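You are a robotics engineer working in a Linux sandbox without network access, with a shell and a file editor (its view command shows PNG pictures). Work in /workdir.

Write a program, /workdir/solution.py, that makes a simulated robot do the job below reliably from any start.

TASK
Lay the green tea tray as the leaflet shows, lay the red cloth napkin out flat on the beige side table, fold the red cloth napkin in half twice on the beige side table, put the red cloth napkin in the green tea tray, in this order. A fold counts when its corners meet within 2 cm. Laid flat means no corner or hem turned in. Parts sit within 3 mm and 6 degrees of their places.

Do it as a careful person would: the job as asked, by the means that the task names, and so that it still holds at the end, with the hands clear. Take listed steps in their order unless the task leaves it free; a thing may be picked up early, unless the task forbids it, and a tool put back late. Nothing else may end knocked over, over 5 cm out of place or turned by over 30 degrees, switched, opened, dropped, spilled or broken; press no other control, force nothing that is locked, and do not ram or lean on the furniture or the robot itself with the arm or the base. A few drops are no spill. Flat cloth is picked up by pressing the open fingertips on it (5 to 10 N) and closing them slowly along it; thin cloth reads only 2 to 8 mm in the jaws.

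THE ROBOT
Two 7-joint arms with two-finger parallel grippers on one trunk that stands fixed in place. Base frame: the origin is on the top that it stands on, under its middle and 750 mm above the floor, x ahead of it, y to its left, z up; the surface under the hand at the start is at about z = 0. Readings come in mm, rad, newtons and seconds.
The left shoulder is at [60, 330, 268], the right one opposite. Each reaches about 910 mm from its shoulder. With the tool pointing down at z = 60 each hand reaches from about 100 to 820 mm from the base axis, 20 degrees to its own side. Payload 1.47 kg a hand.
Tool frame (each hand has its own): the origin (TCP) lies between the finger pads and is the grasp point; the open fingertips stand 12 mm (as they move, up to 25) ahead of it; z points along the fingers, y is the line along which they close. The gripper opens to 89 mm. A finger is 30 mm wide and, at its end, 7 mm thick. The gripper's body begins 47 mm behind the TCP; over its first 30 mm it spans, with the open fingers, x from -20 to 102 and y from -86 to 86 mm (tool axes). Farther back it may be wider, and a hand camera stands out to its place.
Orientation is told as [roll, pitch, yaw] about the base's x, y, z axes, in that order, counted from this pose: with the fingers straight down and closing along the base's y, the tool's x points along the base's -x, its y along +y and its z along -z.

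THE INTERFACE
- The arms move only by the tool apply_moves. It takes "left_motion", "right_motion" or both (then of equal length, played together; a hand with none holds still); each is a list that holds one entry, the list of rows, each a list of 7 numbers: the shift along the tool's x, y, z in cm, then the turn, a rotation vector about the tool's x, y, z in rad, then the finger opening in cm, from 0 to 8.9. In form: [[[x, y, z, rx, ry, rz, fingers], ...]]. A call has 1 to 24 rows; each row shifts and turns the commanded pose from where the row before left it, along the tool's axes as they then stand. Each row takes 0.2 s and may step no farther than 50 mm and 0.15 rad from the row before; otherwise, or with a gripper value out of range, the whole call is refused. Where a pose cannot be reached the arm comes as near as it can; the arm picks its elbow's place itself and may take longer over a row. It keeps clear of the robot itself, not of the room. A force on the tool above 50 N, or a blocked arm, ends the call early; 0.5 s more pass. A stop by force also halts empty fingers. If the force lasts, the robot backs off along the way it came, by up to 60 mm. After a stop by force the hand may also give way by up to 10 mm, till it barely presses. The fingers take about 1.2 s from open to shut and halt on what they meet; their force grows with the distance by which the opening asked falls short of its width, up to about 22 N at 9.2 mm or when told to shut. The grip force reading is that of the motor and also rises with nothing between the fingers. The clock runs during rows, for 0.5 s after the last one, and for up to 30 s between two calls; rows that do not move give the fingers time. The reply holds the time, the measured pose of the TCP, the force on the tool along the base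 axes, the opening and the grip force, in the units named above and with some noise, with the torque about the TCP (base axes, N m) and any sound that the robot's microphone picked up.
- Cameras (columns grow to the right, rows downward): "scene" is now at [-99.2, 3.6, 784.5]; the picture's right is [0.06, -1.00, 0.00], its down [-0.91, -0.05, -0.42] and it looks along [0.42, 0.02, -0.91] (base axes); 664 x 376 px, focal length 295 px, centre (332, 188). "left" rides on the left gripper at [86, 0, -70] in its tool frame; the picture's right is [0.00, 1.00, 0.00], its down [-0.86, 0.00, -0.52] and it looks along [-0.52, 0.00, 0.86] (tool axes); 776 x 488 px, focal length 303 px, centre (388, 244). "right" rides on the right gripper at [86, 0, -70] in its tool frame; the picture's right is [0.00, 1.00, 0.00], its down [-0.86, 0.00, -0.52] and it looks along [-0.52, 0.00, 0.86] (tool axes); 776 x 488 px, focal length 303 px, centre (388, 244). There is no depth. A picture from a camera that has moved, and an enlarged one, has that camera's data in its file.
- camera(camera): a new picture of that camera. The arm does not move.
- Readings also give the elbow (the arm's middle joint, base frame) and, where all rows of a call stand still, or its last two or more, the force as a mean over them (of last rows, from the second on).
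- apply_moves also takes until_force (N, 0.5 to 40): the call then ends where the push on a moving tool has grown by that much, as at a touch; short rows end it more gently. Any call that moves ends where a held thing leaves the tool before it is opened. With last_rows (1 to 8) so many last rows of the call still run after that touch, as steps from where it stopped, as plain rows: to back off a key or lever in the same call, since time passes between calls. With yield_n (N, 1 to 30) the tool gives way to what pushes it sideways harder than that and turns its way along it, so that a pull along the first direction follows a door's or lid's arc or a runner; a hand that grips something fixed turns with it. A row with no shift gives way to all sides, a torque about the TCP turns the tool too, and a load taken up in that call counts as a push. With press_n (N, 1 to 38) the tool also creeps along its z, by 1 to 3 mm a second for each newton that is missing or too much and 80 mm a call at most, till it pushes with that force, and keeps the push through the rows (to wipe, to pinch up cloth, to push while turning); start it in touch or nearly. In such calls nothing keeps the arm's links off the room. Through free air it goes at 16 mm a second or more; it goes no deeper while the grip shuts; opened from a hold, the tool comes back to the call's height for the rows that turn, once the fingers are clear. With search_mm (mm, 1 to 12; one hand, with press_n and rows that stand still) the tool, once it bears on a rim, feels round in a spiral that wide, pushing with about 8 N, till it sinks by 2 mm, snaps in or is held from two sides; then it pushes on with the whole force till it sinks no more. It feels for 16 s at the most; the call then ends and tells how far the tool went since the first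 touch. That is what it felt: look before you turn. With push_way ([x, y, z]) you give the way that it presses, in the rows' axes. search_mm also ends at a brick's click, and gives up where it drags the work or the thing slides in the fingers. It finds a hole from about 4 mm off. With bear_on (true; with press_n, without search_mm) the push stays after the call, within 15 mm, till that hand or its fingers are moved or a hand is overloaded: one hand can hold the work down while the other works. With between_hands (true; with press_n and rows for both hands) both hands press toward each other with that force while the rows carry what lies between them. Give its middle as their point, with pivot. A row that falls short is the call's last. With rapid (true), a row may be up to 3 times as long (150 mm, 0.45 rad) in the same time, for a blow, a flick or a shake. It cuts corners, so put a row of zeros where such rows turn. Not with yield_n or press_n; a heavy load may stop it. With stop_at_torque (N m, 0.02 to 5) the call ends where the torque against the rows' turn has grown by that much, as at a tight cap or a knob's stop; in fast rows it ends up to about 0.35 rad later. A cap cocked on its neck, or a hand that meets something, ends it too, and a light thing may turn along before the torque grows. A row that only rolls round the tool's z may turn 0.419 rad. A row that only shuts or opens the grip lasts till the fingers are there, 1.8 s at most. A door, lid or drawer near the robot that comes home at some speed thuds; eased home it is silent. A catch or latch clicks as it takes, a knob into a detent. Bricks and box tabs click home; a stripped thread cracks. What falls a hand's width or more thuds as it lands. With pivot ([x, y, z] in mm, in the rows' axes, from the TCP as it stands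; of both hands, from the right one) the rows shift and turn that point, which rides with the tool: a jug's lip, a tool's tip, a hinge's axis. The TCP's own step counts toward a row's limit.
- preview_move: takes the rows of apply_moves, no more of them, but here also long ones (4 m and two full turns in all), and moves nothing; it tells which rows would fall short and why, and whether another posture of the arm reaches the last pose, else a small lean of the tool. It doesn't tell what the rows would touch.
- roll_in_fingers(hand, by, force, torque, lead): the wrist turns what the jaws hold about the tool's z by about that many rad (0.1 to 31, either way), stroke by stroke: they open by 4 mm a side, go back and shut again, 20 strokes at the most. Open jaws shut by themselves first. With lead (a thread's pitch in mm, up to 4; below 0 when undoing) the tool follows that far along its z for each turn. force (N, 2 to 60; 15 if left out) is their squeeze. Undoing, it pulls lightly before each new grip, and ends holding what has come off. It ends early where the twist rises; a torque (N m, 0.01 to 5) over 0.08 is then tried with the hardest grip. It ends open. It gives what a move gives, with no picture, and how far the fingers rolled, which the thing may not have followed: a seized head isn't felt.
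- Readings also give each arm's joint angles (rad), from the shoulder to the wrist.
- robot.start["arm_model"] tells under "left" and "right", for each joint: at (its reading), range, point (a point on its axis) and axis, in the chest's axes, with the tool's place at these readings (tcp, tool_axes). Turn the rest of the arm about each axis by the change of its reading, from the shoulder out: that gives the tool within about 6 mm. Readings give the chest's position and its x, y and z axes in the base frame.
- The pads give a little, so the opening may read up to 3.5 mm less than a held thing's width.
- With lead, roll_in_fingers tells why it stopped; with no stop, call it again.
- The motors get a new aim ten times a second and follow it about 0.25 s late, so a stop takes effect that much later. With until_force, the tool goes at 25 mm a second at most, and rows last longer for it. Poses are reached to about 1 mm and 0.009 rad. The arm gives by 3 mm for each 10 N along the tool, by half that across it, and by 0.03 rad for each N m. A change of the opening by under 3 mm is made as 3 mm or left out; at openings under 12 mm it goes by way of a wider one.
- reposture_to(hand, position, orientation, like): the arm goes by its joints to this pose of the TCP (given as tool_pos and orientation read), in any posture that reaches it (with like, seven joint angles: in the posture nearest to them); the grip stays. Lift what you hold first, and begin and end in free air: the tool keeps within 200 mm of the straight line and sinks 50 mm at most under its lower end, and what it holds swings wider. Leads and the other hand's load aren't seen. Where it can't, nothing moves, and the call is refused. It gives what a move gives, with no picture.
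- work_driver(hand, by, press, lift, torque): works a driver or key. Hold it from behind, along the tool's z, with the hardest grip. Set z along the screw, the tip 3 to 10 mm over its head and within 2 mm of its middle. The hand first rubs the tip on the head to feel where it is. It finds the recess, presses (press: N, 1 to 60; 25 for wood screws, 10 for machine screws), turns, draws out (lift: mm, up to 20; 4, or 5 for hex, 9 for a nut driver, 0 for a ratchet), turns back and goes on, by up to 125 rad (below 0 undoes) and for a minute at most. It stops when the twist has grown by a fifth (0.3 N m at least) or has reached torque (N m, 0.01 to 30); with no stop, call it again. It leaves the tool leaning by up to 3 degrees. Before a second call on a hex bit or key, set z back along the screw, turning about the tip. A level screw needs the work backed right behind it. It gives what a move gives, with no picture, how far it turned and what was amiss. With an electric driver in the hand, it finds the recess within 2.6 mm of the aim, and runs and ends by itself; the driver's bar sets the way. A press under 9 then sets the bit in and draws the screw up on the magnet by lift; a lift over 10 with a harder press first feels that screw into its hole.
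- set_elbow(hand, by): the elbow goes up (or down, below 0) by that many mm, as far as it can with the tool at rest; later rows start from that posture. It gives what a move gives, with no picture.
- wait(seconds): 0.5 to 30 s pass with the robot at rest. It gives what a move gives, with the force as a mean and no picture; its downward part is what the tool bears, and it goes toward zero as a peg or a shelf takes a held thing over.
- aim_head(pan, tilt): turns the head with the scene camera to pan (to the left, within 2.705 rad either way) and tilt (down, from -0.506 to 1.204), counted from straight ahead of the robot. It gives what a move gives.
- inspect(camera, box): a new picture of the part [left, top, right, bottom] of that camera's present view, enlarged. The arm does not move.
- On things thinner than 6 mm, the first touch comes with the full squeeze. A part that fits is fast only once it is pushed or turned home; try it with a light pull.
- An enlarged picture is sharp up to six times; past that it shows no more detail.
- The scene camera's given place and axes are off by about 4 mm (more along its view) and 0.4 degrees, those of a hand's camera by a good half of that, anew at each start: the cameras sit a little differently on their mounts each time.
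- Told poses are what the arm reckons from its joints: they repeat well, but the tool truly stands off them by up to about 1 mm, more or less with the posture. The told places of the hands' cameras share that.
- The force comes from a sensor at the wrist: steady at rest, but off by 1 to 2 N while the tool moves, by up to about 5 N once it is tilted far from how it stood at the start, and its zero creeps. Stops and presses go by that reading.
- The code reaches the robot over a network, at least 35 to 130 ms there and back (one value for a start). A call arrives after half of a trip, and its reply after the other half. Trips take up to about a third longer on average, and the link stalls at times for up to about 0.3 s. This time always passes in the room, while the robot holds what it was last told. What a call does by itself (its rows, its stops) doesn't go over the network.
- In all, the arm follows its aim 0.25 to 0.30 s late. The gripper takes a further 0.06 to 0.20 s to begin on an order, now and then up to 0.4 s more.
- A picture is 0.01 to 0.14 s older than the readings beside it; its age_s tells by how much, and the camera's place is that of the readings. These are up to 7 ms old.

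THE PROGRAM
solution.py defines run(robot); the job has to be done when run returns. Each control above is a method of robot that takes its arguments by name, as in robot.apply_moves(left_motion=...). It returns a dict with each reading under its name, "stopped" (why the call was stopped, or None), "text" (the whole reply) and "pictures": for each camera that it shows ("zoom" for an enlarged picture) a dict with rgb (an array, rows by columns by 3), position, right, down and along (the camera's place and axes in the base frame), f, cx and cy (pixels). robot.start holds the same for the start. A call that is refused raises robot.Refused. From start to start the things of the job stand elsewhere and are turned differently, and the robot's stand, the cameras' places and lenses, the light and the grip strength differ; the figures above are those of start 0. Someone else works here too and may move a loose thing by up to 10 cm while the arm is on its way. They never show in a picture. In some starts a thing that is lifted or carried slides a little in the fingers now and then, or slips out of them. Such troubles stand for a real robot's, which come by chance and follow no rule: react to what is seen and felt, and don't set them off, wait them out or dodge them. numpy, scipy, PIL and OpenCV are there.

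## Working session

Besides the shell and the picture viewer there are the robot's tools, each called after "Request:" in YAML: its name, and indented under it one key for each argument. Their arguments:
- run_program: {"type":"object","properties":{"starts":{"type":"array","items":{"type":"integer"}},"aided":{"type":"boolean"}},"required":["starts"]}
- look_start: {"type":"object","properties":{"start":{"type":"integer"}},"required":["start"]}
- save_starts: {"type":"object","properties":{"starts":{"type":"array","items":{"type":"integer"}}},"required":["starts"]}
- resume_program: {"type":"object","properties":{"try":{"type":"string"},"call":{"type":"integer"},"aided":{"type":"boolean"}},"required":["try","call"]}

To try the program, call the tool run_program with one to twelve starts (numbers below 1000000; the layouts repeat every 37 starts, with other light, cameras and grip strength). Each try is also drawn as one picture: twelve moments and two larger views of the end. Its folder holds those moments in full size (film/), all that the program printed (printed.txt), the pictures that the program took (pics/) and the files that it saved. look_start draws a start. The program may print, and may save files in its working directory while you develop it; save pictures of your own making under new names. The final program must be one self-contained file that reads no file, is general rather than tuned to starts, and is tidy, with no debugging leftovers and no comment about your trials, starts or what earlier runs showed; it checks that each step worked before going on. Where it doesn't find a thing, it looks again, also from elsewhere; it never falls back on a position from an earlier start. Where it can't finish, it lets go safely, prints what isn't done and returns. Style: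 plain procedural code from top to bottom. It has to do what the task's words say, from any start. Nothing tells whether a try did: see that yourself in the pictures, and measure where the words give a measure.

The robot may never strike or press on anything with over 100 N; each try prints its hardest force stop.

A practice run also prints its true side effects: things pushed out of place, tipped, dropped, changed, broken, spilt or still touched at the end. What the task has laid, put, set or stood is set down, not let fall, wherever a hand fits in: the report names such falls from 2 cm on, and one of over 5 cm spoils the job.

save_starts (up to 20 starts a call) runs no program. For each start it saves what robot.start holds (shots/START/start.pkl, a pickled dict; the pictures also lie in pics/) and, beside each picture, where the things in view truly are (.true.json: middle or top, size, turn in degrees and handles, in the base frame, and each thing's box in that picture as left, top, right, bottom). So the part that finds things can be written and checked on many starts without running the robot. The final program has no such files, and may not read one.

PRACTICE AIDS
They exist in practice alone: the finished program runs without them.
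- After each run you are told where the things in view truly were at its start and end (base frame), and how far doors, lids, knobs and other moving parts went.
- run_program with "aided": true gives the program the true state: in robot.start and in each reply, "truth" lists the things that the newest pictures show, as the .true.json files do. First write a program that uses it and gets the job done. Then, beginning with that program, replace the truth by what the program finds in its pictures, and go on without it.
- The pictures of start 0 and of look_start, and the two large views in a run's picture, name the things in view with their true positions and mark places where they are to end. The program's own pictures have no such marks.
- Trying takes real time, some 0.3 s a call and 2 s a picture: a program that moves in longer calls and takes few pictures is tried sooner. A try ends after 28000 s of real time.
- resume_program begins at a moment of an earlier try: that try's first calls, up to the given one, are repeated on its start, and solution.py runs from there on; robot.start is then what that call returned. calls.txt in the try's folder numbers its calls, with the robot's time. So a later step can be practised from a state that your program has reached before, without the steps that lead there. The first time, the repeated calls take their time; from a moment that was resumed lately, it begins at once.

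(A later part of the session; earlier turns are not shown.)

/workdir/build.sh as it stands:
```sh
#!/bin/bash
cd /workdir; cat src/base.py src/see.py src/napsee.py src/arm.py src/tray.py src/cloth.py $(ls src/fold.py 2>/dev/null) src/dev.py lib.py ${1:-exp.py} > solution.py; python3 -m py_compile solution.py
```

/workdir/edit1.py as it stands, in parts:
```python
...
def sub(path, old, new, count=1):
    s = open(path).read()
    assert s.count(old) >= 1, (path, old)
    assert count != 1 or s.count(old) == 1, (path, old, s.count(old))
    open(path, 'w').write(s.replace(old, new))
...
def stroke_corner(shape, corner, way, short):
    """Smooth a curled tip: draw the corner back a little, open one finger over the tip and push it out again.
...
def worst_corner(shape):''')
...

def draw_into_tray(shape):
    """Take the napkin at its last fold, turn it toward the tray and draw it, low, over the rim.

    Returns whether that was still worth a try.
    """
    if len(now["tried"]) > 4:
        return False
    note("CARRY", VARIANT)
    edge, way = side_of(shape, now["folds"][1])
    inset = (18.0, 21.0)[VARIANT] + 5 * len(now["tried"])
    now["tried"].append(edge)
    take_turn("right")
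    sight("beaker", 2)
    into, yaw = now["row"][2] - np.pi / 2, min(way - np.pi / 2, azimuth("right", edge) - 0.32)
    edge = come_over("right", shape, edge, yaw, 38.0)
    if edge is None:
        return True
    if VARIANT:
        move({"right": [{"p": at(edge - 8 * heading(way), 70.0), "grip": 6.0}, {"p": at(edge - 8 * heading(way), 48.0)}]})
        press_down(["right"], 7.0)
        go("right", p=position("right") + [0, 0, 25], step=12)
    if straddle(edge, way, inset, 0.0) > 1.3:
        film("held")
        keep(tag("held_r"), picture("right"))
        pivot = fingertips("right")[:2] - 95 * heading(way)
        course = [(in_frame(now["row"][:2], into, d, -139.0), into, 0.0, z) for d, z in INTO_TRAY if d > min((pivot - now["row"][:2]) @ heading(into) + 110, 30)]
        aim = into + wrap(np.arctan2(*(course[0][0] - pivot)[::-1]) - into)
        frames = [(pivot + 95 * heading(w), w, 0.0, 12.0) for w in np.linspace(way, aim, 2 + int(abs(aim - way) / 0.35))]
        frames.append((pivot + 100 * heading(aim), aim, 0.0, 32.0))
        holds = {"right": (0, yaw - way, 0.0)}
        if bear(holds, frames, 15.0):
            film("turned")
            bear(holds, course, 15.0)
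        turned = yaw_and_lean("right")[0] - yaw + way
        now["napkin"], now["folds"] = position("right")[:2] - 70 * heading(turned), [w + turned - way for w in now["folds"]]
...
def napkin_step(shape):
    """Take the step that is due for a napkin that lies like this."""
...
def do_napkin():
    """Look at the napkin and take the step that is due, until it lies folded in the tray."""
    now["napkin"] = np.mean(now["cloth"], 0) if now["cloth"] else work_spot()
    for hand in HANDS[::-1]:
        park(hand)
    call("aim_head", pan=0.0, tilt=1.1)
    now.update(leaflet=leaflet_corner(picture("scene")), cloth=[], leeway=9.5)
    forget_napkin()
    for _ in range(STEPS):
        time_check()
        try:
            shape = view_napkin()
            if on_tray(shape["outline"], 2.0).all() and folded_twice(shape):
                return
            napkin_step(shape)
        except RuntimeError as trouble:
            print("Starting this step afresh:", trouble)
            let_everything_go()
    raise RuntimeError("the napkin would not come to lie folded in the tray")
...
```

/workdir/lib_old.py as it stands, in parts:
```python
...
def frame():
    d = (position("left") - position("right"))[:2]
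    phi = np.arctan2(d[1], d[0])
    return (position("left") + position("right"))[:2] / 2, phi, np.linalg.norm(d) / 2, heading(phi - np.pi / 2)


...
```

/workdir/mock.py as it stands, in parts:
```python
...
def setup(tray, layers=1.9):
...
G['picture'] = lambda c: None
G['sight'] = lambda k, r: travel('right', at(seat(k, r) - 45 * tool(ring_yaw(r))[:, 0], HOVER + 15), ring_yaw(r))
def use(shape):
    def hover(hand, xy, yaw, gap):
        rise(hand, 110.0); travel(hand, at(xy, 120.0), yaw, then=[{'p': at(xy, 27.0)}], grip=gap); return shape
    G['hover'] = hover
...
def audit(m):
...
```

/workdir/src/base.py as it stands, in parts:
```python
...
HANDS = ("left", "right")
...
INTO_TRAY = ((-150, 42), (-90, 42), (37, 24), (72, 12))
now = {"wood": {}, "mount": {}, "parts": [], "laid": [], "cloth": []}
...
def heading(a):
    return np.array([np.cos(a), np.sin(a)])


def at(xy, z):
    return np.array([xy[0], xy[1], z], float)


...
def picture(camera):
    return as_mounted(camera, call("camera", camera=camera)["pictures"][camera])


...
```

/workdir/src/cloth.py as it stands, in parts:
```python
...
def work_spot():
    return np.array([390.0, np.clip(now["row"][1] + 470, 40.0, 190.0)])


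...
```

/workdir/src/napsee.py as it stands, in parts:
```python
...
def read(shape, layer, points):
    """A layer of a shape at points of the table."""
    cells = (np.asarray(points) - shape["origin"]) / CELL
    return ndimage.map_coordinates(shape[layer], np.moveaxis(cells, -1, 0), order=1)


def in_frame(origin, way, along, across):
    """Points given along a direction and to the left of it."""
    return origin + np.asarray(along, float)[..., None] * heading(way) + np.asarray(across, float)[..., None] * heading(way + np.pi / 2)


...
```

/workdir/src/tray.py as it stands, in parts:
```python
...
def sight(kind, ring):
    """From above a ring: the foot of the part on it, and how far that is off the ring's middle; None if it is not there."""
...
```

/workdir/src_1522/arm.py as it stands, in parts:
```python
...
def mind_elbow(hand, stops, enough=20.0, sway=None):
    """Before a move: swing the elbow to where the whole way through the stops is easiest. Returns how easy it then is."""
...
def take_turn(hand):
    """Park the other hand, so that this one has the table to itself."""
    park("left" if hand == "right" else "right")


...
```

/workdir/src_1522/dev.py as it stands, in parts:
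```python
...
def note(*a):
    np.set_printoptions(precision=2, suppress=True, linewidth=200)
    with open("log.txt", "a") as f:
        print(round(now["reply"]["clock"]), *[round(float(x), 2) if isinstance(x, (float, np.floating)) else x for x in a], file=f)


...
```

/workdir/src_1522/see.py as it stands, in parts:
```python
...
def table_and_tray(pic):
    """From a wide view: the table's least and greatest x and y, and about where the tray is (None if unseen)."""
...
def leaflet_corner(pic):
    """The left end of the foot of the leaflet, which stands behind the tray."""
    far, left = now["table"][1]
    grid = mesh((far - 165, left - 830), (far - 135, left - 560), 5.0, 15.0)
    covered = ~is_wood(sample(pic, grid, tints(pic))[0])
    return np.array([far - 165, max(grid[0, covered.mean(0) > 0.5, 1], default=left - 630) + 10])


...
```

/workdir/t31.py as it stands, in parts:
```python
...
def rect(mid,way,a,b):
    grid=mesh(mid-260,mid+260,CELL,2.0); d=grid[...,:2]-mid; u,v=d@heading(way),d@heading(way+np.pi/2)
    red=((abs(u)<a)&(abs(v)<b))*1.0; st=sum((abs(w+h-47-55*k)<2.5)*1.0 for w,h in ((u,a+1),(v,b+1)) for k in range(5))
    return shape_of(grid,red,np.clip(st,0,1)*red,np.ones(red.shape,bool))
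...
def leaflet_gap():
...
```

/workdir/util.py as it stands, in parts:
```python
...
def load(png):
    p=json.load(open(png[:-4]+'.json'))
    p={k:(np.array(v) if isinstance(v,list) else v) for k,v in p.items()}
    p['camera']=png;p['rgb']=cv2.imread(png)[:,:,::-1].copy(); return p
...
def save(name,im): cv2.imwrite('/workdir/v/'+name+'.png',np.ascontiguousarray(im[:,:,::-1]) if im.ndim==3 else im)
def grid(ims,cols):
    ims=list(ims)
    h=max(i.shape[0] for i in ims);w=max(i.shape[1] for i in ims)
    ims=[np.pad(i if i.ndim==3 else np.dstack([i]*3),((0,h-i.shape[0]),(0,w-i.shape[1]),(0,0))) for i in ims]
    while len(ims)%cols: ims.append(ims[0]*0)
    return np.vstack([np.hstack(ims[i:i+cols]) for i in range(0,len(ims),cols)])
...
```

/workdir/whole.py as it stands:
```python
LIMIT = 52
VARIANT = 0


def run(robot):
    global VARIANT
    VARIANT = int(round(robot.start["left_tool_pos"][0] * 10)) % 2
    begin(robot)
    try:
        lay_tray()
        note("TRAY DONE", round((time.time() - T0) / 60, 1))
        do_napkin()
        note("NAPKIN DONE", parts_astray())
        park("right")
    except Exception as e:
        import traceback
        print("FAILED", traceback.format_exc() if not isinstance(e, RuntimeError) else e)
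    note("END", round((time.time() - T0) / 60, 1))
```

```bash
cd /workdir && ls runs/077_start7/pics | head -5; cat > t45.py <<'E'
from util import *
import os
ims=[]
for d in sorted(glob.glob('runs/077_*')):
    fs=sorted(glob.glob(d+'/pics/*scene.png'))
    ps=[load(f) for f in fs]
    for p in ps: p['camera']='scene'
    now['wood']={}
    out=[]
    for f,p in zip(fs,ps):
        t=table_and_tray(p)[1]; out.append((os.path.basename(f)[:3], None if t is None else t.round().astype(int).tolist()))
    print(d,out[:9])
    if len(ps)>3 and len(ims)<4: ims.append(ps[[i for i,f in enumerate(fs) if int(os.path.basename(f).split('_')[0])>20][0]]['rgb'])
save('a',grid(ims,2))
E
python3 t45.py
```

```text
000_left.json
000_left.png
000_right.json
000_right.png
000_scene.json
runs/077_start10 [('000', [338, -448]), ('005', [340, -450]), ('255', [340, -450]), ('303', None), ('336', None), ('371', [335, -450]), ('400', [338, -450]), ('407', [290, -450]), ('438', [338, -450])]
runs/077_start15 [('000', [335, -338]), ('002', [338, -340]), ('264', [338, -340]), ('316', [295, -340]), ('345', [338, -338]), ('386', [335, -340]), ('419', [338, -318]), ('449', [335, -340]), ('456', [345, -300])]
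runs/077_start16 [('000', [332, -445]), ('002', [330, -445]), ('264', [332, -446]), ('325', None), ('362', [362, -425]), ('397', [330, -445]), ('404', None), ('434', [370, -418]), ('441', [328, -443])]
runs/077_start17 [('000', [288, -185]), ('002', [288, -185]), ('295', [288, -182]), ('343', [288, -185]), ('375', [288, -182]), ('405', [288, -185]), ('412', [252, -185]), ('442', [288, -182]), ('449', [288, -182])]
runs/077_start19 [('000', [328, -245]), ('002', [325, -242]), ('270', [325, -242]), ('327', [328, -242]), ('358', [325, -242]), ('397', [325, -242]), ('427', [325, -242]), ('434', [325, -242]), ('465', [325, -242])]
runs/077_start21 [('000', [278, -292]), ('002', [280, -292]), ('283', [280, -290]), ('351', [278, -292]), ('383', [278, -292]), ('390', [258, -290]), ('417', [278, -292]), ('445', [280, -268]), ('470', [280, -255])]
runs/077_start22 [('000', [292, -398]), ('002', [292, -398]), ('267', [320, -398]), ('344', [292, -398]), ('377', None), ('408', [292, -398]), ('415', [290, -398]), ('444', [292, -398]), ('451', None)]
runs/077_start29 [('000', [355, -443]), ('002', [358, -445]), ('315', [342, -445]), ('364', [332, -442]), ('395', [372, -430]), ('403', [325, -445]), ('431', [335, -445]), ('439', None), ('468', [302, -440])]
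runs/077_start33 [('000', [332, -442]), ('002', [332, -445]), ('304', [335, -445]), ('349', [340, -442]), ('379', [332, -445]), ('386', [375, -420]), ('414', [275, -440]), ('442', None), ('472', [332, -400])]
runs/077_start35 [('000', [338, -445]), ('002', [335, -445]), ('322', [338, -445]), ('370', [332, -445]), ('402', [355, -442]), ('436', [332, -445]), ('443', None), ('470', [365, -442]), ('477', None)]
runs/077_start36 [('000', [282, -382]), ('005', [280, -380]), ('097', [276, -542])]
runs/077_start7 [('000', [335, -395]), ('002', [332, -395]), ('263', [330, -395]), ('318', [348, -385]), ('350', [330, -395]), ('357', None), ('385', [328, -395]), ('392', [342, -390]), ('421', [295, -395])]
```

View /workdir/v/a.png

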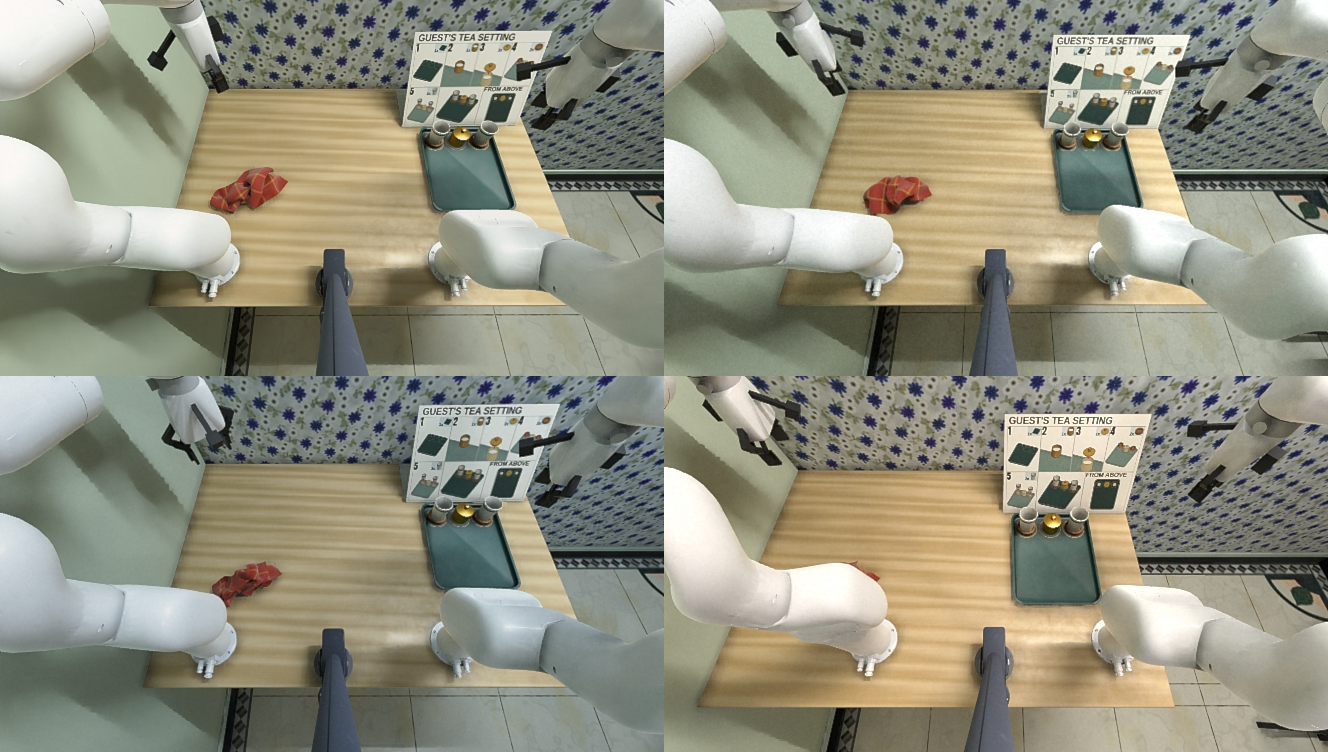

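```bash
cd /workdir && cat > edit2.py <<'E'
exec(open('edit1.py').read().split('# A, B')[0])
sub(F, '''    take_turn("right")
    sight("beaker", 2)
    into, yaw''', '''    take_turn("right")
    mind_tray()
    into, yaw''')
sub(F, '''    if VARIANT:
''', '''    course = [(in_frame(now["row"][:2], into, d, -139.0), into, 0.0, z) for d, z in INTO_TRAY]
    mind_elbow("right", [{"p": at(edge, 36.0)}, {"p": at(course[-1][0], 36.0), "turn": into - way}], enough=25.0)
    if VARIANT:
''')
sub(F, '''        course = [(in_frame(now["row"][:2], into, d, -139.0), into, 0.0, z) for d, z in INTO_TRAY if d > min((pivot - now["row"][:2]) @ heading(into) + 110, 30)]
''', '''        course = [frame for frame in course[:-2] if (frame[0] - pivot) @ heading(into) > 110] + course[-2:]
''')
sub(F, '''def draw_into_tray(shape):
''', '''def mind_tray():
    """If the head sees the tray elsewhere than before, measure its place anew."""
    seen, before = table_and_tray(picture("scene"))[1], now["tray"]
    if seen is None or before is None or np.linalg.norm(seen - before) > 15:
        note("tray check", seen, before)
        sight("beaker", 2)
        now["tray"] = seen


def draw_into_tray(shape):
''')
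sub(F, '''    now.update(leaflet=leaflet_corner(picture("scene")), cloth=[], leeway=9.5)
''', '''    pic = picture("scene")
    now.update(leaflet=leaflet_corner(pic), tray=table_and_tray(pic)[1], cloth=[], leeway=9.5)
''')
E
python3 edit2.py && ./build.sh whole.py && sed -i "s/^G\['sight'\] = /G['mind_tray'] = lambda: G['sight']('beaker', 2) if os.environ.get('SIGHT') else None\nG['sight'] = /" mock.py && (SIGHT=1 timeout 500 python3 t31.py 2>&1 | grep carry | cut -c1-120 > /tmp/a.txt & timeout 500 python3 t31.py 2>&1 | grep carry | cut -c1-120; wait; cat /tmp/a.txt)
cat > t46.py <<'E'
exec(open('/workdir/t31.py').read().split('for tray in')[0])
for tray in [(x,y) for x in (322,372) for y in (-434,-284,-184)]:
  for off in ((-32,-2),(-10,130)):
    m=setup(tray,2.2); mid=np.array(tray)+off*np.ones(2)
    sh=rect(mid,0.05,80,79); use(sh); m.log.clear(); m.t=0; napkin_step(sh)
    low=min(m.log,key=lambda s:s['right'][1][2])['right'][1]
    print(tray,off,'grip',(low[:2]-tray).round(),audit(m),leaflet_gap(),now['napkin'].round())
m=setup((372,-284),2.2); sh=rect(work_spot(),0.2,156,156); use(sh); c=worst_corner(sh); print(c, stroke_corner(sh,*c), audit(m))
for s in m.log[-22:]: print([ (s[h][1].round(), s[h][2]) for h in HANDS])
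E
python3 t46.py | cut -c1-170
```

```text
   carry [-31.  -2.] [3.14 4.71] arms 161 wall 20 joint 0.11 t 42 things 11('r', [377, -506, 114, 26], [430, -513, 31, 8
   carry [-32.  -2.] [3.14 4.71] arms 217 wall 68 joint 0.11 t 42 things 11('r', [377, -456, 114, 26], [430, -463, 31, 8
   carry [-31.  -2.] [3.14 4.71] arms 229 wall 126 joint 0.10 t 42 things 11('r', [377, -406, 114, 26], [430, -413, 31, 
   carry [-32.  -2.] [3.14 4.71] arms 179 wall 171 joint 0.14 t 43 things 11('r', [377, -356, 114, 26], [430, -363, 31, 
   carry [-32.  -2.] [3.14 4.71] arms 219 wall 220 joint 0.14 t 42 things 7('r', [492, 49, 114, 26], [526, 41, 5, 100])
   carry [-31.  -2.] [3.14 4.71] arms 181 wall 225 joint 0.16 t 42 things 11('r', [377, -256, 114, 26], [430, -263, 31, 
   carry [-32.  -2.] [3.14 4.71] arms 166 wall 30 joint 0.28 t 43 things 11('r', [427, -506, 114, 26], [480, -513, 31, 8
   carry [-31.  -2.] [-3.14 -1.57] arms 195 wall 78 joint 0.30 t 41 things 11('r', [427, -456, 114, 26], [480, -463, 31,
   carry [-32.  -2.] [-3.14 -1.57] arms 184 wall 121 joint 0.29 t 41 things 11('r', [427, -406, 114, 26], [480, -413, 31
   carry [-32.  -2.] [3.14 4.71] arms 203 wall 164 joint 0.29 t 41 things 11('r', [427, -356, 114, 26], [480, -363, 31, 
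   carry [-32.  -2.] [3.14 4.71] arms 218 wall 217 joint 0.28 t 41 things 11('r', [427, -306, 114, 26], [480, -313, 31, 
   carry [-31.  -2.] [3.14 4.71] arms 210 wall 268 joint 0.28 t 41 things 11('r', [427, -256, 114, 26], [480, -263, 31, 
   carry [-31.  -2.] [3.14 4.71] arms 161 wall 20 joint 0.13 t 42 things 11('r', [377, -506, 114, 26], [430, -513, 31, 8
   carry [-32.  -2.] [-3.14 -1.57] arms 210 wall 68 joint 0.13 t 43 things 11('r', [377, -456, 114, 26], [430, -463, 31,
   carry [-31.  -2.] [3.14 4.71] arms 236 wall 126 joint 0.12 t 43 things 11('r', [377, -406, 114, 26], [430, -413, 31, 
   carry [-32.  -2.] [-3.14 -1.57] arms 171 wall 171 joint 0.13 t 45 things 11('r', [377, -356, 114, 26], [430, -363, 31
   carry [-32.  -2.] [3.14 4.71] arms 227 wall 220 joint 0.12 t 44 things 9('r', [490, 35, 114, 26], [526, 41, 5, 100])
   carry [-32.  -2.] [-3.14 -1.57] arms 189 wall 225 joint 0.15 t 44 things 11('r', [377, -256, 114, 26], [430, -263, 31
   carry [-31.  -2.] [3.14 4.71] arms 158 wall 30 joint 0.26 t 43 things 11('r', [427, -506, 114, 26], [480, -513, 31, 8
   carry [-31.  -2.] [3.14 4.71] arms 187 wall 78 joint 0.26 t 42 things 11('r', [427, -456, 114, 26], [480, -463, 31, 8
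   carry [-31.  -2.] [-3.14 -1.57] arms 177 wall 121 joint 0.26 t 42 things 11('r', [427, -406, 114, 26], [480, -413, 31
   carry [-31.  -2.] [3.14 4.71] arms 196 wall 164 joint 0.26 t 43 things 11('r', [427, -356, 114, 26], [480, -363, 31, 
   carry [-32.  -2.] [3.14 4.71] arms 225 wall 217 joint 0.26 t 42 things 11('r', [427, -306, 114, 26], [480, -313, 31, 
   carry [-31.  -2.] [3.14 4.71] arms 220 wall 268 joint 0.30 t 41 things 11('r', [427, -256, 114, 26], [480, -263, 31, 
(322, -434) (-32, -2) grip [-24.  42.] arms 76 wall 77 joint 0.12 t 31 things 47 [378. -19.]
(322, -434) (-10, 130) grip [-26. 174.] arms 88 wall 77 joint 0.12 t 25 things 26 [372. -17.]
(322, -284) (-32, -2) grip [-36.  42.] arms 91 wall 187 joint 0.11 t 26 things 53 [376. 128.]
(322, -284) (-10, 130) grip [-62. 174.] arms 102 wall 187 joint 0.29 t 26 things 26 [366. 131.]
(322, -184) (-32, -2) grip [-84.  42.] arms 175 wall 278 joint 0.17 t 26 things 39 [365. 135.]
(322, -184) (-10, 130) grip [-62. 174.] arms 177 wall 278 joint 0.43 t 26 things 26 [357. 140.]
(372, -434) (-32, -2) grip [-72.  42.] arms 76 wall 77 joint 0.13 t 25 things 41 [378. -19.]
(372, -434) (-10, 130) grip [-62. 174.] arms 88 wall 77 joint 0.17 t 25 things 26 [375. -18.]
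(372, -284) (-32, -2) grip [-84.  42.] arms 91 wall 187 joint 0.11 t 25 things 42 [376. 128.]
(372, -284) (-10, 130) grip [-62. 174.] arms 104 wall 187 joint 0.41 t 26 things 26 [374. 128.]
(372, -184) (-32, -2) grip [-84.  42.] arms 176 wall 278 joint 0.29 t 25 things 40 [372. 133.]
(372, -184) (-10, 130) grip [-62. 174.] arms 179 wall 278 joint 0.49 t 26 things 26 [368. 134.]
(array([512.5908363 , 370.49975767]), np.float64(4.1269837619449135), np.float32(2.9764137)) True arms 511 wall 159 joint 0.77 t 11
[(array([495., 345.,  28.]), np.float64(12.0)), (array([ 330., -470.,  320.]), np.float64(89.0))]
[(array([495., 345.,  26.]), np.float64(12.0)), (array([ 330., -470.,  320.]), np.float64(89.0))]
[(array([495., 345.,  25.]), np.float64(12.0)), (array([ 330., -470.,  320.]), np.float64(89.0))]
[(array([495., 345.,  25.]), np.float64(12.0)), (array([ 330., -470.,  320.]), np.float64(89.0))]
[(array([495., 345.,  25.]), np.float64(12.0)), (array([ 330., -470.,  320.]), np.float64(89.0))]
[(array([495., 345.,  25.]), np.float64(12.0)), (array([ 330., -470.,  320.]), np.float64(89.0))]
[(array([495., 345.,  25.]), np.float64(12.0)), (array([ 330., -470.,  320.]), np.float64(89.0))]
[(array([493., 341.,  25.]), np.float64(12.0)), (array([ 330., -470.,  320.]), np.float64(89.0))]
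[(array([490., 336.,  25.]), np.float64(12.0)), (array([ 330., -470.,  320.]), np.float64(89.0))]
[(array([491., 339.,  25.]), np.float64(17.2)), (array([ 330., -470.,  320.]), np.float64(89.0))]
[(array([493., 341.,  25.]), np.float64(22.4)), (array([ 330., -470.,  320.]), np.float64(89.0))]
[(array([494., 343.,  25.]), np.float64(27.6)), (array([ 330., -470.,  320.]), np.float64(89.0))]
[(array([496., 345.,  25.]), np.float64(32.8)), (array([ 330., -470.,  320.]), np.float64(89.0))]
[(array([497., 347.,  25.]), np.float64(38.0)), (array([ 330., -470.,  320.]), np.float64(89.0))]
[(array([497., 347.,  25.]), np.float64(38.0)), (array([ 330., -470.,  320.]), np.float64(89.0))]
[(array([497., 347.,  25.]), np.float64(38.0)), (array([ 330., -470.,  320.]), np.float64(89.0))]
[(array([500., 351.,  25.]), np.float64(38.0)), (array([ 330., -470.,  320.]), np.float64(89.0))]
[(array([503., 356.,  25.]), np.float64(38.0)), (array([ 330., -470.,  320.]), np.float64(89.0))]
[(array([503., 356.,  35.]), np.float64(38.0)), (array([ 330., -470.,  320.]), np.float64(89.0))]
[(array([503., 356.,  45.]), np.float64(38.0)), (array([ 330., -470.,  320.]), np.float64(89.0))]
[(array([503., 356.,  80.]), np.float64(38.0)), (array([ 330., -470.,  320.]), np.float64(89.0))]
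[(array([503., 356., 115.]), np.float64(38.0)), (array([ 330., -470.,  320.]), np.float64(89.0))]
```

```bash
cd /workdir && python3 - <<'E'
import pickle,glob
print({s:int(round(pickle.load(open(f'shots/{s}/start.pkl','rb'))['left_tool_pos'][0]*10))%2 for s in range(37) if glob.glob(f'shots/{s}/start.pkl')})
E
ls runs | grep -E '^07[56]' | tr '\n' ' '; cp -r src src_1555; python3 -m pyflakes solution.py 2>&1 | head
```

```text
{0: 1, 1: 0, 2: 1, 3: 0, 4: 1, 5: 1, 6: 1, 7: 0, 8: 0, 9: 0, 10: 0, 11: 1, 12: 0, 13: 0, 14: 0, 15: 1, 16: 0, 17: 0, 18: 0, 19: 1, 20: 0, 21: 1, 22: 1, 23: 1, 24: 1, 25: 0, 26: 0, 27: 1, 28: 1, 29: 0, 30: 0, 31: 1, 32: 1, 33: 1, 34: 1, 35: 0, 36: 0}
075_start14 076_start15 076_start16 076_start17 076_start19 076_start21 076_start22 076_start24 076_start26 076_start28 076_start29 076_start32 076_start33 
python3.13: No module named pyflakes
```

Request:
run_program:
  starts: [0,1,2,3,4,5,6,8,9,11,12,13]
  aided: true

```text
start 0: the program ran to its end; ended at 1148 s after 650 calls; force stops 0; side effects: none; picture: runs/078_start0/film.png
truly, at the start (base frame, mm): wooden cup holder middle [410.0, 474.0, 8.0], turned -53.0 degrees; white tea beaker middle [313.0, 577.0, 38.0], turned 169.0 degrees; wooden cup holder middle [354.0, 331.0, 8.0], turned -83.0 degrees; white tea beaker middle [631.0, 466.0, 38.0], turned -82.0 degrees; brass sugar pot middle [573.0, 350.0, 24.0], turned 81.0 degrees; sugar pot lid middle [471.0, 323.0, 15.0], turned 143.0 degrees; beige side table top [297.0, 46.0, 0.0], turned -90.0 degrees; tea tray top [322.0, -284.0, 4.0], turned -90.0 degrees
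truly, at the end (base frame, mm): wooden cup holder middle [430.0, -204.0, 12.0], turned 8.0 degrees; white tea beaker middle [430.0, -364.0, 47.0], turned -140.0 degrees; wooden cup holder middle [430.0, -363.0, 12.0], turned -7.0 degrees; white tea beaker middle [431.0, -204.0, 47.0], turned -17.0 degrees; brass sugar pot middle [430.0, -284.0, 28.0], turned -30.0 degrees; sugar pot lid middle [431.0, -284.0, 60.0], turned 44.0 degrees; red cloth napkin middle [352.0, 241.0, 2.0], its own corners [[234.0, 427.0, 1.0], [527.0, 345.0, 10.0], [466.0, 53.0, 1.0], [241.0, 141.0, 4.0]], 94% lying open; beige side table top [297.0, 46.0, 0.0], turned -90.0 degrees; tea tray top [322.0, -284.0, 4.0], turned -90.0 degrees
FAILED time is up

start 1: the program ran to its end; ended at 1174 s after 727 calls; force stops 0; side effects: none; picture: runs/078_start1/film.png
truly, at the start (base frame, mm): wooden cup holder middle [440.0, 414.0, 8.0], turned 67.0 degrees; white tea beaker middle [633.0, 362.0, 38.0], turned -83.0 degrees; wooden cup holder middle [496.0, 270.0, 8.0], turned -118.0 degrees; white tea beaker middle [585.0, 268.0, 38.0], turned 5.0 degrees; brass sugar pot middle [442.0, 153.0, 24.0], turned -93.0 degrees; sugar pot lid middle [617.0, 171.0, 15.0], turned 130.0 degrees; red cloth napkin middle [264.0, 314.0, 25.0], its own corners [[317.0, 306.0, 1.0], [294.0, 205.0, 1.0], [325.0, 301.0, 43.0], [232.0, 416.0, 5.0]], 18% lying open; beige side table top [347.0, -104.0, 0.0], turned -90.0 degrees; tea tray top [372.0, -434.0, 4.0], turned -90.0 degrees; green tea tray middle [372.0, -434.0, 10.0], turned -90.0 degrees
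truly, at the end (base frame, mm): wooden cup holder middle [480.0, -355.0, 12.0], turned 136.0 degrees; white tea beaker middle [480.0, -356.0, 47.0], turned -17.0 degrees; wooden cup holder middle [480.0, -514.0, 12.0], turned -45.0 degrees; white tea beaker middle [480.0, -513.0, 47.0], turned 91.0 degrees; brass sugar pot middle [480.0, -434.0, 28.0], turned 173.0 degrees; sugar pot lid middle [480.0, -434.0, 60.0], turned 41.0 degrees; red cloth napkin middle [373.0, 12.0, 9.0], its own corners [[456.0, 24.0, 1.0], [411.0, -90.0, 1.0], [358.0, 102.0, 6.0], [329.0, 148.0, 1.0]], 38% lying open; beige side table top [347.0, -104.0, 0.0], turned -90.0 degrees; tea tray top [372.0, -434.0, 4.0], turned -90.0 degrees; green tea tray middle [372.0, -434.0, 10.0], turned -90.0 degrees; tea tray leaflet middle [651.0, -487.0, 133.0], turned -90.0 degrees
FAILED time is up

start 2: the program ran to its end; ended at 981 s after 598 calls; force stops 0; side effects: none; picture: runs/078_start2/film.png
truly, at the start (base frame, mm): wooden cup holder middle [394.0, 416.0, 8.0], turned -95.0 degrees; white tea beaker middle [663.0, 183.0, 38.0], turned -81.0 degrees; wooden cup holder middle [434.0, 253.0, 8.0], turned -144.0 degrees; white tea beaker middle [650.0, 344.0, 38.0], turned 70.0 degrees; brass sugar pot middle [401.0, 145.0, 24.0], turned -94.0 degrees; sugar pot lid middle [567.0, 171.0, 15.0], turned -111.0 degrees; red cloth napkin middle [244.0, 211.0, 25.0], its own corners [[282.0, 228.0, 1.0], [317.0, 132.0, 1.0], [291.0, 229.0, 40.0], [139.0, 255.0, 2.0]], 19% lying open; beige side table top [347.0, -104.0, 0.0], turned -90.0 degrees; tea tray top [372.0, -434.0, 4.0], turned -90.0 degrees; green tea tray middle [372.0, -434.0, 10.0], turned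 -90.0 degrees
truly, at the end (base frame, mm): wooden cup holder middle [479.0, -356.0, 12.0], turned -35.0 degrees; white tea beaker middle [480.0, -513.0, 47.0], turned 18.0 degrees; wooden cup holder middle [480.0, -512.0, 12.0], turned -63.0 degrees; white tea beaker middle [480.0, -356.0, 47.0], turned 142.0 degrees; brass sugar pot middle [479.0, -435.0, 28.0], turned 172.0 degrees; sugar pot lid middle [480.0, -435.0, 60.0], turned 156.0 degrees; red cloth napkin middle [346.0, -440.0, 7.0], its own corners [[418.0, -362.0, 9.0], [415.0, -362.0, 5.0], [418.0, -362.0, 5.0], [416.0, -359.0, 6.0]], 26% lying open; beige side table top [347.0, -104.0, 0.0], turned -90.0 degrees; tea tray top [372.0, -434.0, 4.0], turned -90.0 degrees; green tea tray middle [372.0, -434.0, 10.0], turned -90.0 degrees; tea tray leaflet middle [649.0, -489.0, 133.0], turned -91.0 degrees

start 3: the program ran to its end; ended at 995 s after 595 calls; force stops 0; side effects: none; picture: runs/078_start3/film.png
truly, at the start (base frame, mm): wooden cup holder middle [420.0, 326.0, 8.0], turned -90.0 degrees; white tea beaker middle [513.0, 412.0, 38.0], turned -37.0 degrees; wooden cup holder middle [458.0, 159.0, 8.0], turned 95.0 degrees; white tea beaker middle [545.0, 295.0, 38.0], turned 124.0 degrees; brass sugar pot middle [661.0, 332.0, 24.0], turned -120.0 degrees; sugar pot lid middle [572.0, 170.0, 15.0], turned 52.0 degrees; red cloth napkin middle [306.0, 229.0, 22.0], its own corners [[339.0, 237.0, 1.0], [338.0, 119.0, 1.0], [362.0, 224.0, 40.0], [222.0, 349.0, 15.0]], 20% lying open; beige side table top [347.0, -104.0, 0.0], turned -90.0 degrees; tea tray top [372.0, -434.0, 4.0], turned -90.0 degrees
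truly, at the end (base frame, mm): wooden cup holder middle [480.0, -355.0, 12.0], turned -18.0 degrees; white tea beaker middle [481.0, -355.0, 47.0], turned 23.0 degrees; wooden cup holder middle [480.0, -515.0, 12.0], turned 177.0 degrees; white tea beaker middle [481.0, -514.0, 47.0], turned -150.0 degrees; brass sugar pot middle [480.0, -436.0, 28.0], turned 117.0 degrees; sugar pot lid middle [480.0, -435.0, 60.0], turned -40.0 degrees; red cloth napkin middle [345.0, -440.0, 7.0], its own corners [[417.0, -364.0, 5.0], [415.0, -365.0, 11.0], [416.0, -362.0, 13.0], [415.0, -364.0, 5.0]], 26% lying open; beige side table top [347.0, -104.0, 0.0], turned -90.0 degrees; tea tray top [372.0, -434.0, 4.0], turned -90.0 degrees; green tea tray middle [372.0, -434.0, 10.0], turned -90.0 degrees; tea tray leaflet middle [650.0, -466.0, 133.0], turned -90.0 degrees

start 4: the program ran to its end; ended at 1133 s after 644 calls; force stops 0; side effects: none; picture: runs/078_start4/film.png
truly, at the start (base frame, mm): wooden cup holder middle [410.0, 523.0, 8.0], turned -105.0 degrees; white tea beaker middle [666.0, 399.0, 38.0], turned 117.0 degrees; wooden cup holder middle [410.0, 377.0, 8.0], turned -113.0 degrees; white tea beaker middle [557.0, 339.0, 38.0], turned -7.0 degrees; brass sugar pot middle [467.0, 279.0, 24.0], turned -162.0 degrees; sugar pot lid middle [550.0, 451.0, 15.0], turned -118.0 degrees; red cloth napkin middle [306.0, 333.0, 24.0], its own corners [[352.0, 344.0, 1.0], [345.0, 229.0, 1.0], [351.0, 341.0, 57.0], [196.0, 416.0, 31.0]], 19% lying open; beige side table top [347.0, 46.0, 0.0], turned -90.0 degrees; tea tray top [372.0, -284.0, 4.0], turned -90.0 degrees; tea tray leaflet middle [641.0, -339.0, 133.0], turned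 -90.0 degrees; green tea tray middle [372.0, -284.0, 10.0], turned -90.0 degrees
truly, at the end (base frame, mm): wooden cup holder middle [480.0, -205.0, 12.0], turned -45.0 degrees; white tea beaker middle [480.0, -205.0, 47.0], turned -162.0 degrees; wooden cup holder middle [480.0, -362.0, 12.0], turned -36.0 degrees; white tea beaker middle [479.0, -362.0, 47.0], turned 90.0 degrees; brass sugar pot middle [480.0, -285.0, 28.0], turned 104.0 degrees; sugar pot lid middle [480.0, -285.0, 60.0], turned 136.0 degrees; red cloth napkin middle [418.0, 235.0, 2.0], its own corners [[542.0, 55.0, 1.0], [237.0, 108.0, 1.0], [302.0, 415.0, 14.0], [602.0, 361.0, 1.0]], 98% lying open; beige side table top [347.0, 46.0, 0.0], turned -90.0 degrees; tea tray top [372.0, -284.0, 4.0], turned -90.0 degrees; green tea tray middle [372.0, -284.0, 10.0], turned -90.0 degrees
FAILED time is up

start 5: the program ran to its end; ended at 1362 s after 935 calls; force stops 0; side effects: none; picture: runs/078_start5/film.png
truly, at the start (base frame, mm): wooden cup holder middle [368.0, 461.0, 8.0], turned -168.0 degrees; white tea beaker middle [344.0, 622.0, 38.0], turned 100.0 degrees; wooden cup holder middle [595.0, 529.0, 8.0], turned -87.0 degrees; white tea beaker middle [590.0, 386.0, 38.0], turned -176.0 degrees; brass sugar pot middle [481.0, 357.0, 24.0], turned 114.0 degrees; sugar pot lid middle [442.0, 624.0, 15.0], turned -121.0 degrees; red cloth napkin middle [231.0, 514.0, 22.0], its own corners [[271.0, 500.0, 1.0], [269.0, 408.0, 1.0], [287.0, 414.0, 9.0], [232.0, 612.0, 1.0]], 20% lying open; beige side table top [297.0, 96.0, 0.0], turned -90.0 degrees; tea tray top [322.0, -234.0, 4.0], turned -90.0 degrees; green tea tray middle [322.0, -234.0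, 10.0], turned -90.0 degrees
truly, at the end (base frame, mm): wooden cup holder middle [430.0, -313.0, 12.0], turned -87.0 degrees; white tea beaker middle [430.0, -314.0, 47.0], turned 165.0 degrees; wooden cup holder middle [430.0, -155.0, 12.0], turned -15.0 degrees; white tea beaker middle [429.0, -155.0, 47.0], turned -47.0 degrees; brass sugar pot middle [430.0, -234.0, 28.0], turned 15.0 degrees; red cloth napkin middle [347.0, 282.0, 2.0], its own corners [[513.0, 423.0, 1.0], [483.0, 116.0, 1.0], [171.0, 147.0, 1.0], [238.0, 424.0, 12.0]], 92% lying open; beige side table top [297.0, 96.0, 0.0], turned -90.0 degrees; tea tray top [322.0, -234.0, 4.0], turned -90.0 degrees; green tea tray middle [322.0, -234.0, 10.0], turned -90.0 degrees
Starting this step afresh: the right arm is held up on its way
Starting this step afresh: the right arm is held up on its way
Starting this step afresh: the right arm is held up on its way
Starting this step afresh: the right arm is held up on its way
Starting this step afresh: the right arm is held up on its way
Starting this step afresh: the right arm is held up on its way
Starting this step afresh: the right arm is held up on its way
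Starting this step afresh: the right arm is held up on its way
Starting this step afresh: the right arm is held up on its way
Starting this step afresh: the right arm is held up on its way
Starting this step afresh: the right arm is held up on its way
Starting this step afresh: the right arm is held up on its way
Starting this step afresh: the right arm is held up on its way
Starting this step afresh: the right arm is held up on its way
Starting this step afresh: the right arm is held up on its way
Starting this step afresh: the right arm is held up on its way
Starting this step afresh: the right arm is held up on its way
Starting this step afresh: the right arm is held up on its way
Starting this step afresh: the right arm is held up on its way
Starting this step afresh: the right arm is held up on its way
Starting this step afresh: the right arm is held up on its way
Starting this step afresh: the right arm is held up on its way
FAILED time is up

start 6: the program ran to its end; ended at 1246 s after 706 calls; force stops 0; side effects: none; picture: runs/078_start6/film.png
truly, at the start (base frame, mm): wooden cup holder middle [434.0, 523.0, 8.0], turned -2.0 degrees; white tea beaker middle [579.0, 536.0, 38.0], turned 90.0 degrees; wooden cup holder middle [423.0, 369.0, 8.0], turned -75.0 degrees; white tea beaker middle [589.0, 445.0, 38.0], turned -22.0 degrees; brass sugar pot middle [503.0, 284.0, 24.0], turned -17.0 degrees; sugar pot lid middle [642.0, 345.0, 15.0], turned 117.0 degrees; red cloth napkin middle [265.0, 414.0, 26.0], its own corners [[280.0, 426.0, 1.0], [329.0, 331.0, 1.0], [318.0, 420.0, 39.0], [146.0, 488.0, 11.0]], 20% lying open; beige side table top [347.0, 46.0, 0.0], turned -90.0 degrees; tea tray top [372.0, -284.0,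 4.0], turned -90.0 degrees; green tea tray middle [372.0, -284.0, 10.0], turned -90.0 degrees; tea tray leaflet middle [652.0, -344.0, 133.0], turned -90.0 degrees
truly, at the end (base frame, mm): wooden cup holder middle [478.0, -206.0, 12.0], turned 58.0 degrees; white tea beaker middle [478.0, -205.0, 47.0], turned 155.0 degrees; wooden cup holder middle [478.0, -363.0, 12.0], turned 8.0 degrees; white tea beaker middle [479.0, -363.0, 47.0], turned 64.0 degrees; brass sugar pot middle [478.0, -285.0, 28.0], turned -110.0 degrees; sugar pot lid middle [478.0, -284.0, 60.0], turned 23.0 degrees; red cloth napkin middle [524.0, 216.0, 3.0], its own corners [[496.0, 6.0, 15.0], [457.0, 191.0, 21.0], [582.0, 385.0, 10.0], [367.0, 286.0, 4.0]], 57% lying open; beige side table top [347.0, 46.0, 0.0], turned -90.0 degrees; tea tray top [372.0, -284.0, 4.0], turned -90.0 degrees; green tea tray middle [372.0, -284.0, 10.0], turned -90.0 degrees; tea tray leaflet middle [652.0, -344.0, 133.0], turned -90.0 degrees
FAILED time is up

start 8: the program ran to its end; ended at 931 s after 540 calls; force stops 0; side effects: none; picture: runs/078_start8/film.png
truly, at the start (base frame, mm): wooden cup holder middle [425.0, 493.0, 8.0], turned 22.0 degrees; white tea beaker middle [527.0, 369.0, 38.0], turned 88.0 degrees; wooden cup holder middle [576.0, 582.0, 8.0], turned 36.0 degrees; white tea beaker middle [533.0, 487.0, 38.0], turned -90.0 degrees; brass sugar pot middle [616.0, 465.0, 24.0], turned -157.0 degrees; sugar pot lid middle [411.0, 385.0, 15.0], turned -91.0 degrees; beige side table top [347.0, 146.0, 0.0], turned -90.0 degrees; tea tray top [372.0, -184.0, 4.0], turned -90.0 degrees; green tea tray middle [372.0, -184.0, 10.0], turned -90.0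 degrees; tea tray leaflet middle [641.0, -239.0, 133.0], turned -90.0 degrees
truly, at the end (base frame, mm): wooden cup holder middle [480.0, -262.0, 12.0], turned 105.0 degrees; white tea beaker middle [481.0, -263.0, 47.0], turned -165.0 degrees; wooden cup holder middle [480.0, -105.0, 12.0], turned 118.0 degrees; white tea beaker middle [479.0, -105.0, 47.0], turned 0.0 degrees; brass sugar pot middle [480.0, -185.0, 28.0], turned 104.0 degrees; sugar pot lid middle [480.0, -185.0, 60.0], turned 179.0 degrees; red cloth napkin middle [353.0, -189.0, 7.0], its own corners [[436.0, -120.0, 10.0], [434.0, -120.0, 9.0], [429.0, -122.0, 5.0], [434.0, -125.0, 11.0]], 26% lying open; beige side table top [347.0, 146.0, 0.0], turned -90.0 degrees; tea tray top [372.0, -184.0, 4.0], turned -90.0 degrees; green tea tray middle [372.0, -184.0, 10.0], turned -90.0 degrees; tea tray leaflet middle [641.0, -239.0, 133.0], turned -90.0 degrees

start 9: the program ran to its end; ended at 757 s after 463 calls; force stops 0; side effects: none; picture: runs/078_start9/film.png
truly, at the start (base frame, mm): wooden cup holder middle [481.0, 396.0, 8.0], turned -79.0 degrees; white tea beaker middle [565.0, 497.0, 38.0], turned 147.0 degrees; wooden cup holder middle [379.0, 468.0, 8.0], turned 28.0 degrees; white tea beaker middle [478.0, 302.0, 38.0], turned -2.0 degrees; brass sugar pot middle [445.0, 215.0, 24.0], turned -156.0 degrees; sugar pot lid middle [667.0, 271.0, 15.0], turned -174.0 degrees; red cloth napkin middle [264.0, 349.0, 26.0], its own corners [[306.0, 345.0, 1.0], [291.0, 248.0, 1.0], [310.0, 296.0, 44.0], [254.0, 418.0, 45.0]], 17% lying open; beige side table top [347.0, -4.0, 0.0], turned -90.0 degrees; tea tray top [372.0, -334.0, 4.0], turned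 -90.0 degrees
truly, at the end (base frame, mm): wooden cup holder middle [480.0, -414.0, 12.0], turned -3.0 degrees; white tea beaker middle [480.0, -257.0, 47.0], turned -148.0 degrees; wooden cup holder middle [480.0, -255.0, 12.0], turned 89.0 degrees; white tea beaker middle [480.0, -413.0, 47.0], turned 96.0 degrees; brass sugar pot middle [480.0, -334.0, 28.0], turned 104.0 degrees; sugar pot lid middle [480.0, -334.0, 60.0], turned 92.0 degrees; red cloth napkin middle [346.0, -340.0, 7.0], its own corners [[419.0, -261.0, 7.0], [417.0, -266.0, 5.0], [419.0, -265.0, 6.0], [418.0, -259.0, 6.0]], 25% lying open; beige side table top [347.0, -4.0, 0.0], turned -90.0 degrees; tea tray top [372.0, -334.0, 4.0], turned -90.0 degrees; green tea tray middle [372.0, -334.0, 10.0], turned -90.0 degrees; tea tray leaflet middle [641.0, -389.0, 133.0], turned -90.0 degrees

start 11: the program ran to its end; ended at 1113 s after 617 calls; force stops 0; side effects: none; picture: runs/078_start11/film.png
truly, at the start (base frame, mm): wooden cup holder middle [485.0, 471.0, 8.0], turned -167.0 degrees; white tea beaker middle [584.0, 534.0, 38.0], turned 126.0 degrees; wooden cup holder middle [378.0, 490.0, 8.0], turned -24.0 degrees; white tea beaker middle [373.0, 341.0, 38.0], turned -96.0 degrees; brass sugar pot middle [334.0, 597.0, 24.0], turned -80.0 degrees; sugar pot lid middle [482.0, 320.0, 15.0], turned -135.0 degrees; red cloth napkin middle [210.0, 421.0, 22.0], its own corners [[251.0, 421.0, 1.0], [243.0, 320.0, 1.0], [265.0, 373.0, 35.0], [224.0, 494.0, 27.0]], 18% lying open; beige side table top [297.0, 96.0, 0.0], turned -90.0 degrees; tea tray top [322.0, -234.0, 4.0], turned -90.0 degrees
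truly, at the end (base frame, mm): wooden cup holder middle [431.0, -155.0, 12.0], turned -101.0 degrees; white tea beaker middle [431.0, -155.0, 47.0], turned -163.0 degrees; wooden cup holder middle [430.0, -313.0, 12.0], turned 43.0 degrees; white tea beaker middle [429.0, -314.0, 47.0], turned 2.0 degrees; brass sugar pot middle [430.0, -235.0, 28.0], turned 141.0 degrees; sugar pot lid middle [431.0, -235.0, 60.0], turned 131.0 degrees; red cloth napkin middle [294.0, -238.0, 7.0], its own corners [[367.0, -161.0, 8.0], [364.0, -162.0, 5.0], [367.0, -162.0, 6.0], [363.0, -160.0, 6.0]], 26% lying open; beige side table top [297.0, 96.0, 0.0], turned -90.0 degrees; tea tray top [322.0, -234.0, 4.0], turned -90.0 degrees; green tea tray middle [322.0, -234.0, 10.0], turned -90.0 degrees; tea tray leaflet middle [594.0, -277.0, 133.0], turned -90.0 degrees

start 12: the program ran to its end; ended at 1097 s after 650 calls; force stops 0; side effects: none; picture: runs/078_start12/film.png
truly, at the start (base frame, mm): wooden cup holder middle [405.0, 346.0, 8.0], turned 30.0 degrees; white tea beaker middle [526.0, 502.0, 38.0], turned 109.0 degrees; wooden cup holder middle [520.0, 370.0, 8.0], turned -99.0 degrees; white tea beaker middle [606.0, 271.0, 38.0], turned -19.0 degrees; brass sugar pot middle [616.0, 400.0, 24.0], turned -123.0 degrees; sugar pot lid middle [428.0, 251.0, 15.0], turned -150.0 degrees; red cloth napkin middle [266.0, 399.0, 18.0], its own corners [[310.0, 406.0, 1.0], [335.0, 302.0, 1.0], [168.0, 344.0, 1.0], [159.0, 498.0, 14.0]], 25% lying open; beige side table top [347.0, -4.0, 0.0], turned -90.0 degrees; tea tray top [372.0, -334.0, 4.0], turned -90.0 degrees; green tea tray middle [372.0, -334.0, 10.0], turned -90.0 degrees
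truly, at the end (base frame, mm): wooden cup holder middle [480.0, -414.0, 12.0], turned 111.0 degrees; white tea beaker middle [481.0, -256.0, 47.0], turned 147.0 degrees; wooden cup holder middle [481.0, -255.0, 12.0], turned -15.0 degrees; white tea beaker middle [480.0, -414.0, 47.0], turned 86.0 degrees; brass sugar pot middle [481.0, -334.0, 28.0], turned 124.0 degrees; sugar pot lid middle [481.0, -335.0, 60.0], turned 128.0 degrees; red cloth napkin middle [354.0, -333.0, 7.0], its own corners [[432.0, -263.0, 5.0], [437.0, -264.0, 5.0], [430.0, -257.0, 7.0], [426.0, -264.0, 8.0]], 27% lying open; beige side table top [347.0, -4.0, 0.0], turned -90.0 degrees; tea tray top [372.0, -334.0, 4.0], turned -90.0 degrees; green tea tray middle [372.0, -334.0, 10.0], turned -90.0 degrees; tea tray leaflet middle [641.0, -389.0, 133.0], turned -90.0 degrees

start 13: the program ran to its end; ended at 986 s after 748 calls; force stops 0; side effects: none; picture: runs/078_start13/film.png
truly, at the start (base frame, mm): wooden cup holder middle [445.0, 648.0, 8.0], turned 29.0 degrees; white tea beaker middle [555.0, 598.0, 38.0], turned -60.0 degrees; wooden cup holder middle [410.0, 535.0, 8.0], turned -122.0 degrees; white tea beaker middle [619.0, 478.0, 38.0], turned 129.0 degrees; brass sugar pot middle [420.0, 396.0, 24.0], turned 174.0 degrees; sugar pot lid middle [530.0, 380.0, 15.0], turned -112.0 degrees; red cloth napkin middle [258.0, 512.0, 21.0], its own corners [[274.0, 493.0, 3.0], [232.0, 396.0, 1.0], [274.0, 421.0, 1.0], [284.0, 634.0, 1.0]], 23% lying open; beige side table top [347.0, 146.0, 0.0], turned -90.0 degrees; tea tray top [372.0, -184.0, 4.0], turned -90.0 degrees; green tea tray middle [372.0, -184.0, 10.0], turned -90.0 degrees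; tea tray leaflet middle [650.0, -206.0, 133.0], turned -90.0 degrees
truly, at the end (base frame, mm): wooden cup holder middle [480.0, -106.0, 12.0], turned 95.0 degrees; wooden cup holder middle [480.0, -262.0, 12.0], turned -52.0 degrees; white tea beaker middle [479.0, -262.0, 47.0], turned -134.0 degrees; brass sugar pot middle [479.0, -184.0, 28.0], turned 80.0 degrees; sugar pot lid middle [479.0, -185.0, 60.0], turned 167.0 degrees; red cloth napkin middle [284.0, 306.0, 6.0], its own corners [[312.0, 483.0, 4.0], [354.0, 317.0, 9.0], [142.0, 169.0, 11.0], [406.0, 265.0, 1.0]], 55% lying open; beige side table top [347.0, 146.0, 0.0], turned -90.0 degrees; tea tray top [372.0, -184.0, 4.0], turned -90.0 degrees; green tea tray middle [372.0, -184.0, 10.0], turned -90.0 degrees
Starting this step afresh: the right arm is held up on its way
Starting this step afresh: the right arm is held up on its way
Starting this step afresh: the right arm is held up on its way
Starting this step afresh: the right arm is held up on its way
Starting this step afresh: the right arm is held up on its way
Starting this step afresh: the right arm is held up on its way
Starting this step afresh: the right arm is held up on its way
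Starting this step afresh: the right arm is held up on its way
Starting this step afresh: the right arm is held up on its way
Starting this step afresh: the right arm is held up on its way
Starting this step afresh: the right arm is held up on its way
Starting this step afresh: the right arm is held up on its way
Starting this step afresh: the right arm is held up on its way
Starting this step afresh: the right arm is held up on its way
Starting this step afresh: the right arm is held up on its way
Starting this step afresh: the right arm is held up on its way
Starting this step afresh: the right arm is held up on its way
Starting this step afresh: the right arm is held up on its way
Starting this step afresh: the right arm is held up on its way
Starting this step afresh: the right arm is held up on its way
Starting this step afresh: the right arm is held up on its way
Starting this step afresh: the right arm is held up on its way
Starting this step afresh: the right arm is held up on its way
Starting this step afresh: the right arm is held up on its way
Starting this step afresh: the right arm is held up on its way
Starting this step afresh: the right arm is held up on its way
Starting this step afresh: the right arm is held up on its way
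Starting this step afresh: the right arm is held up on its way
Starting this step afresh: the right arm is held up on its way
Starting this step afresh: the right arm is held up on its way
Starting this step afresh: the right arm is held up on its way
Starting this step afresh: the right arm is held up on its way
Starting this step afresh: the right arm is held up on its way
Starting this step afresh: the right arm is held up on its way
FAILED the napkin would not come to lie folded in the tray
```

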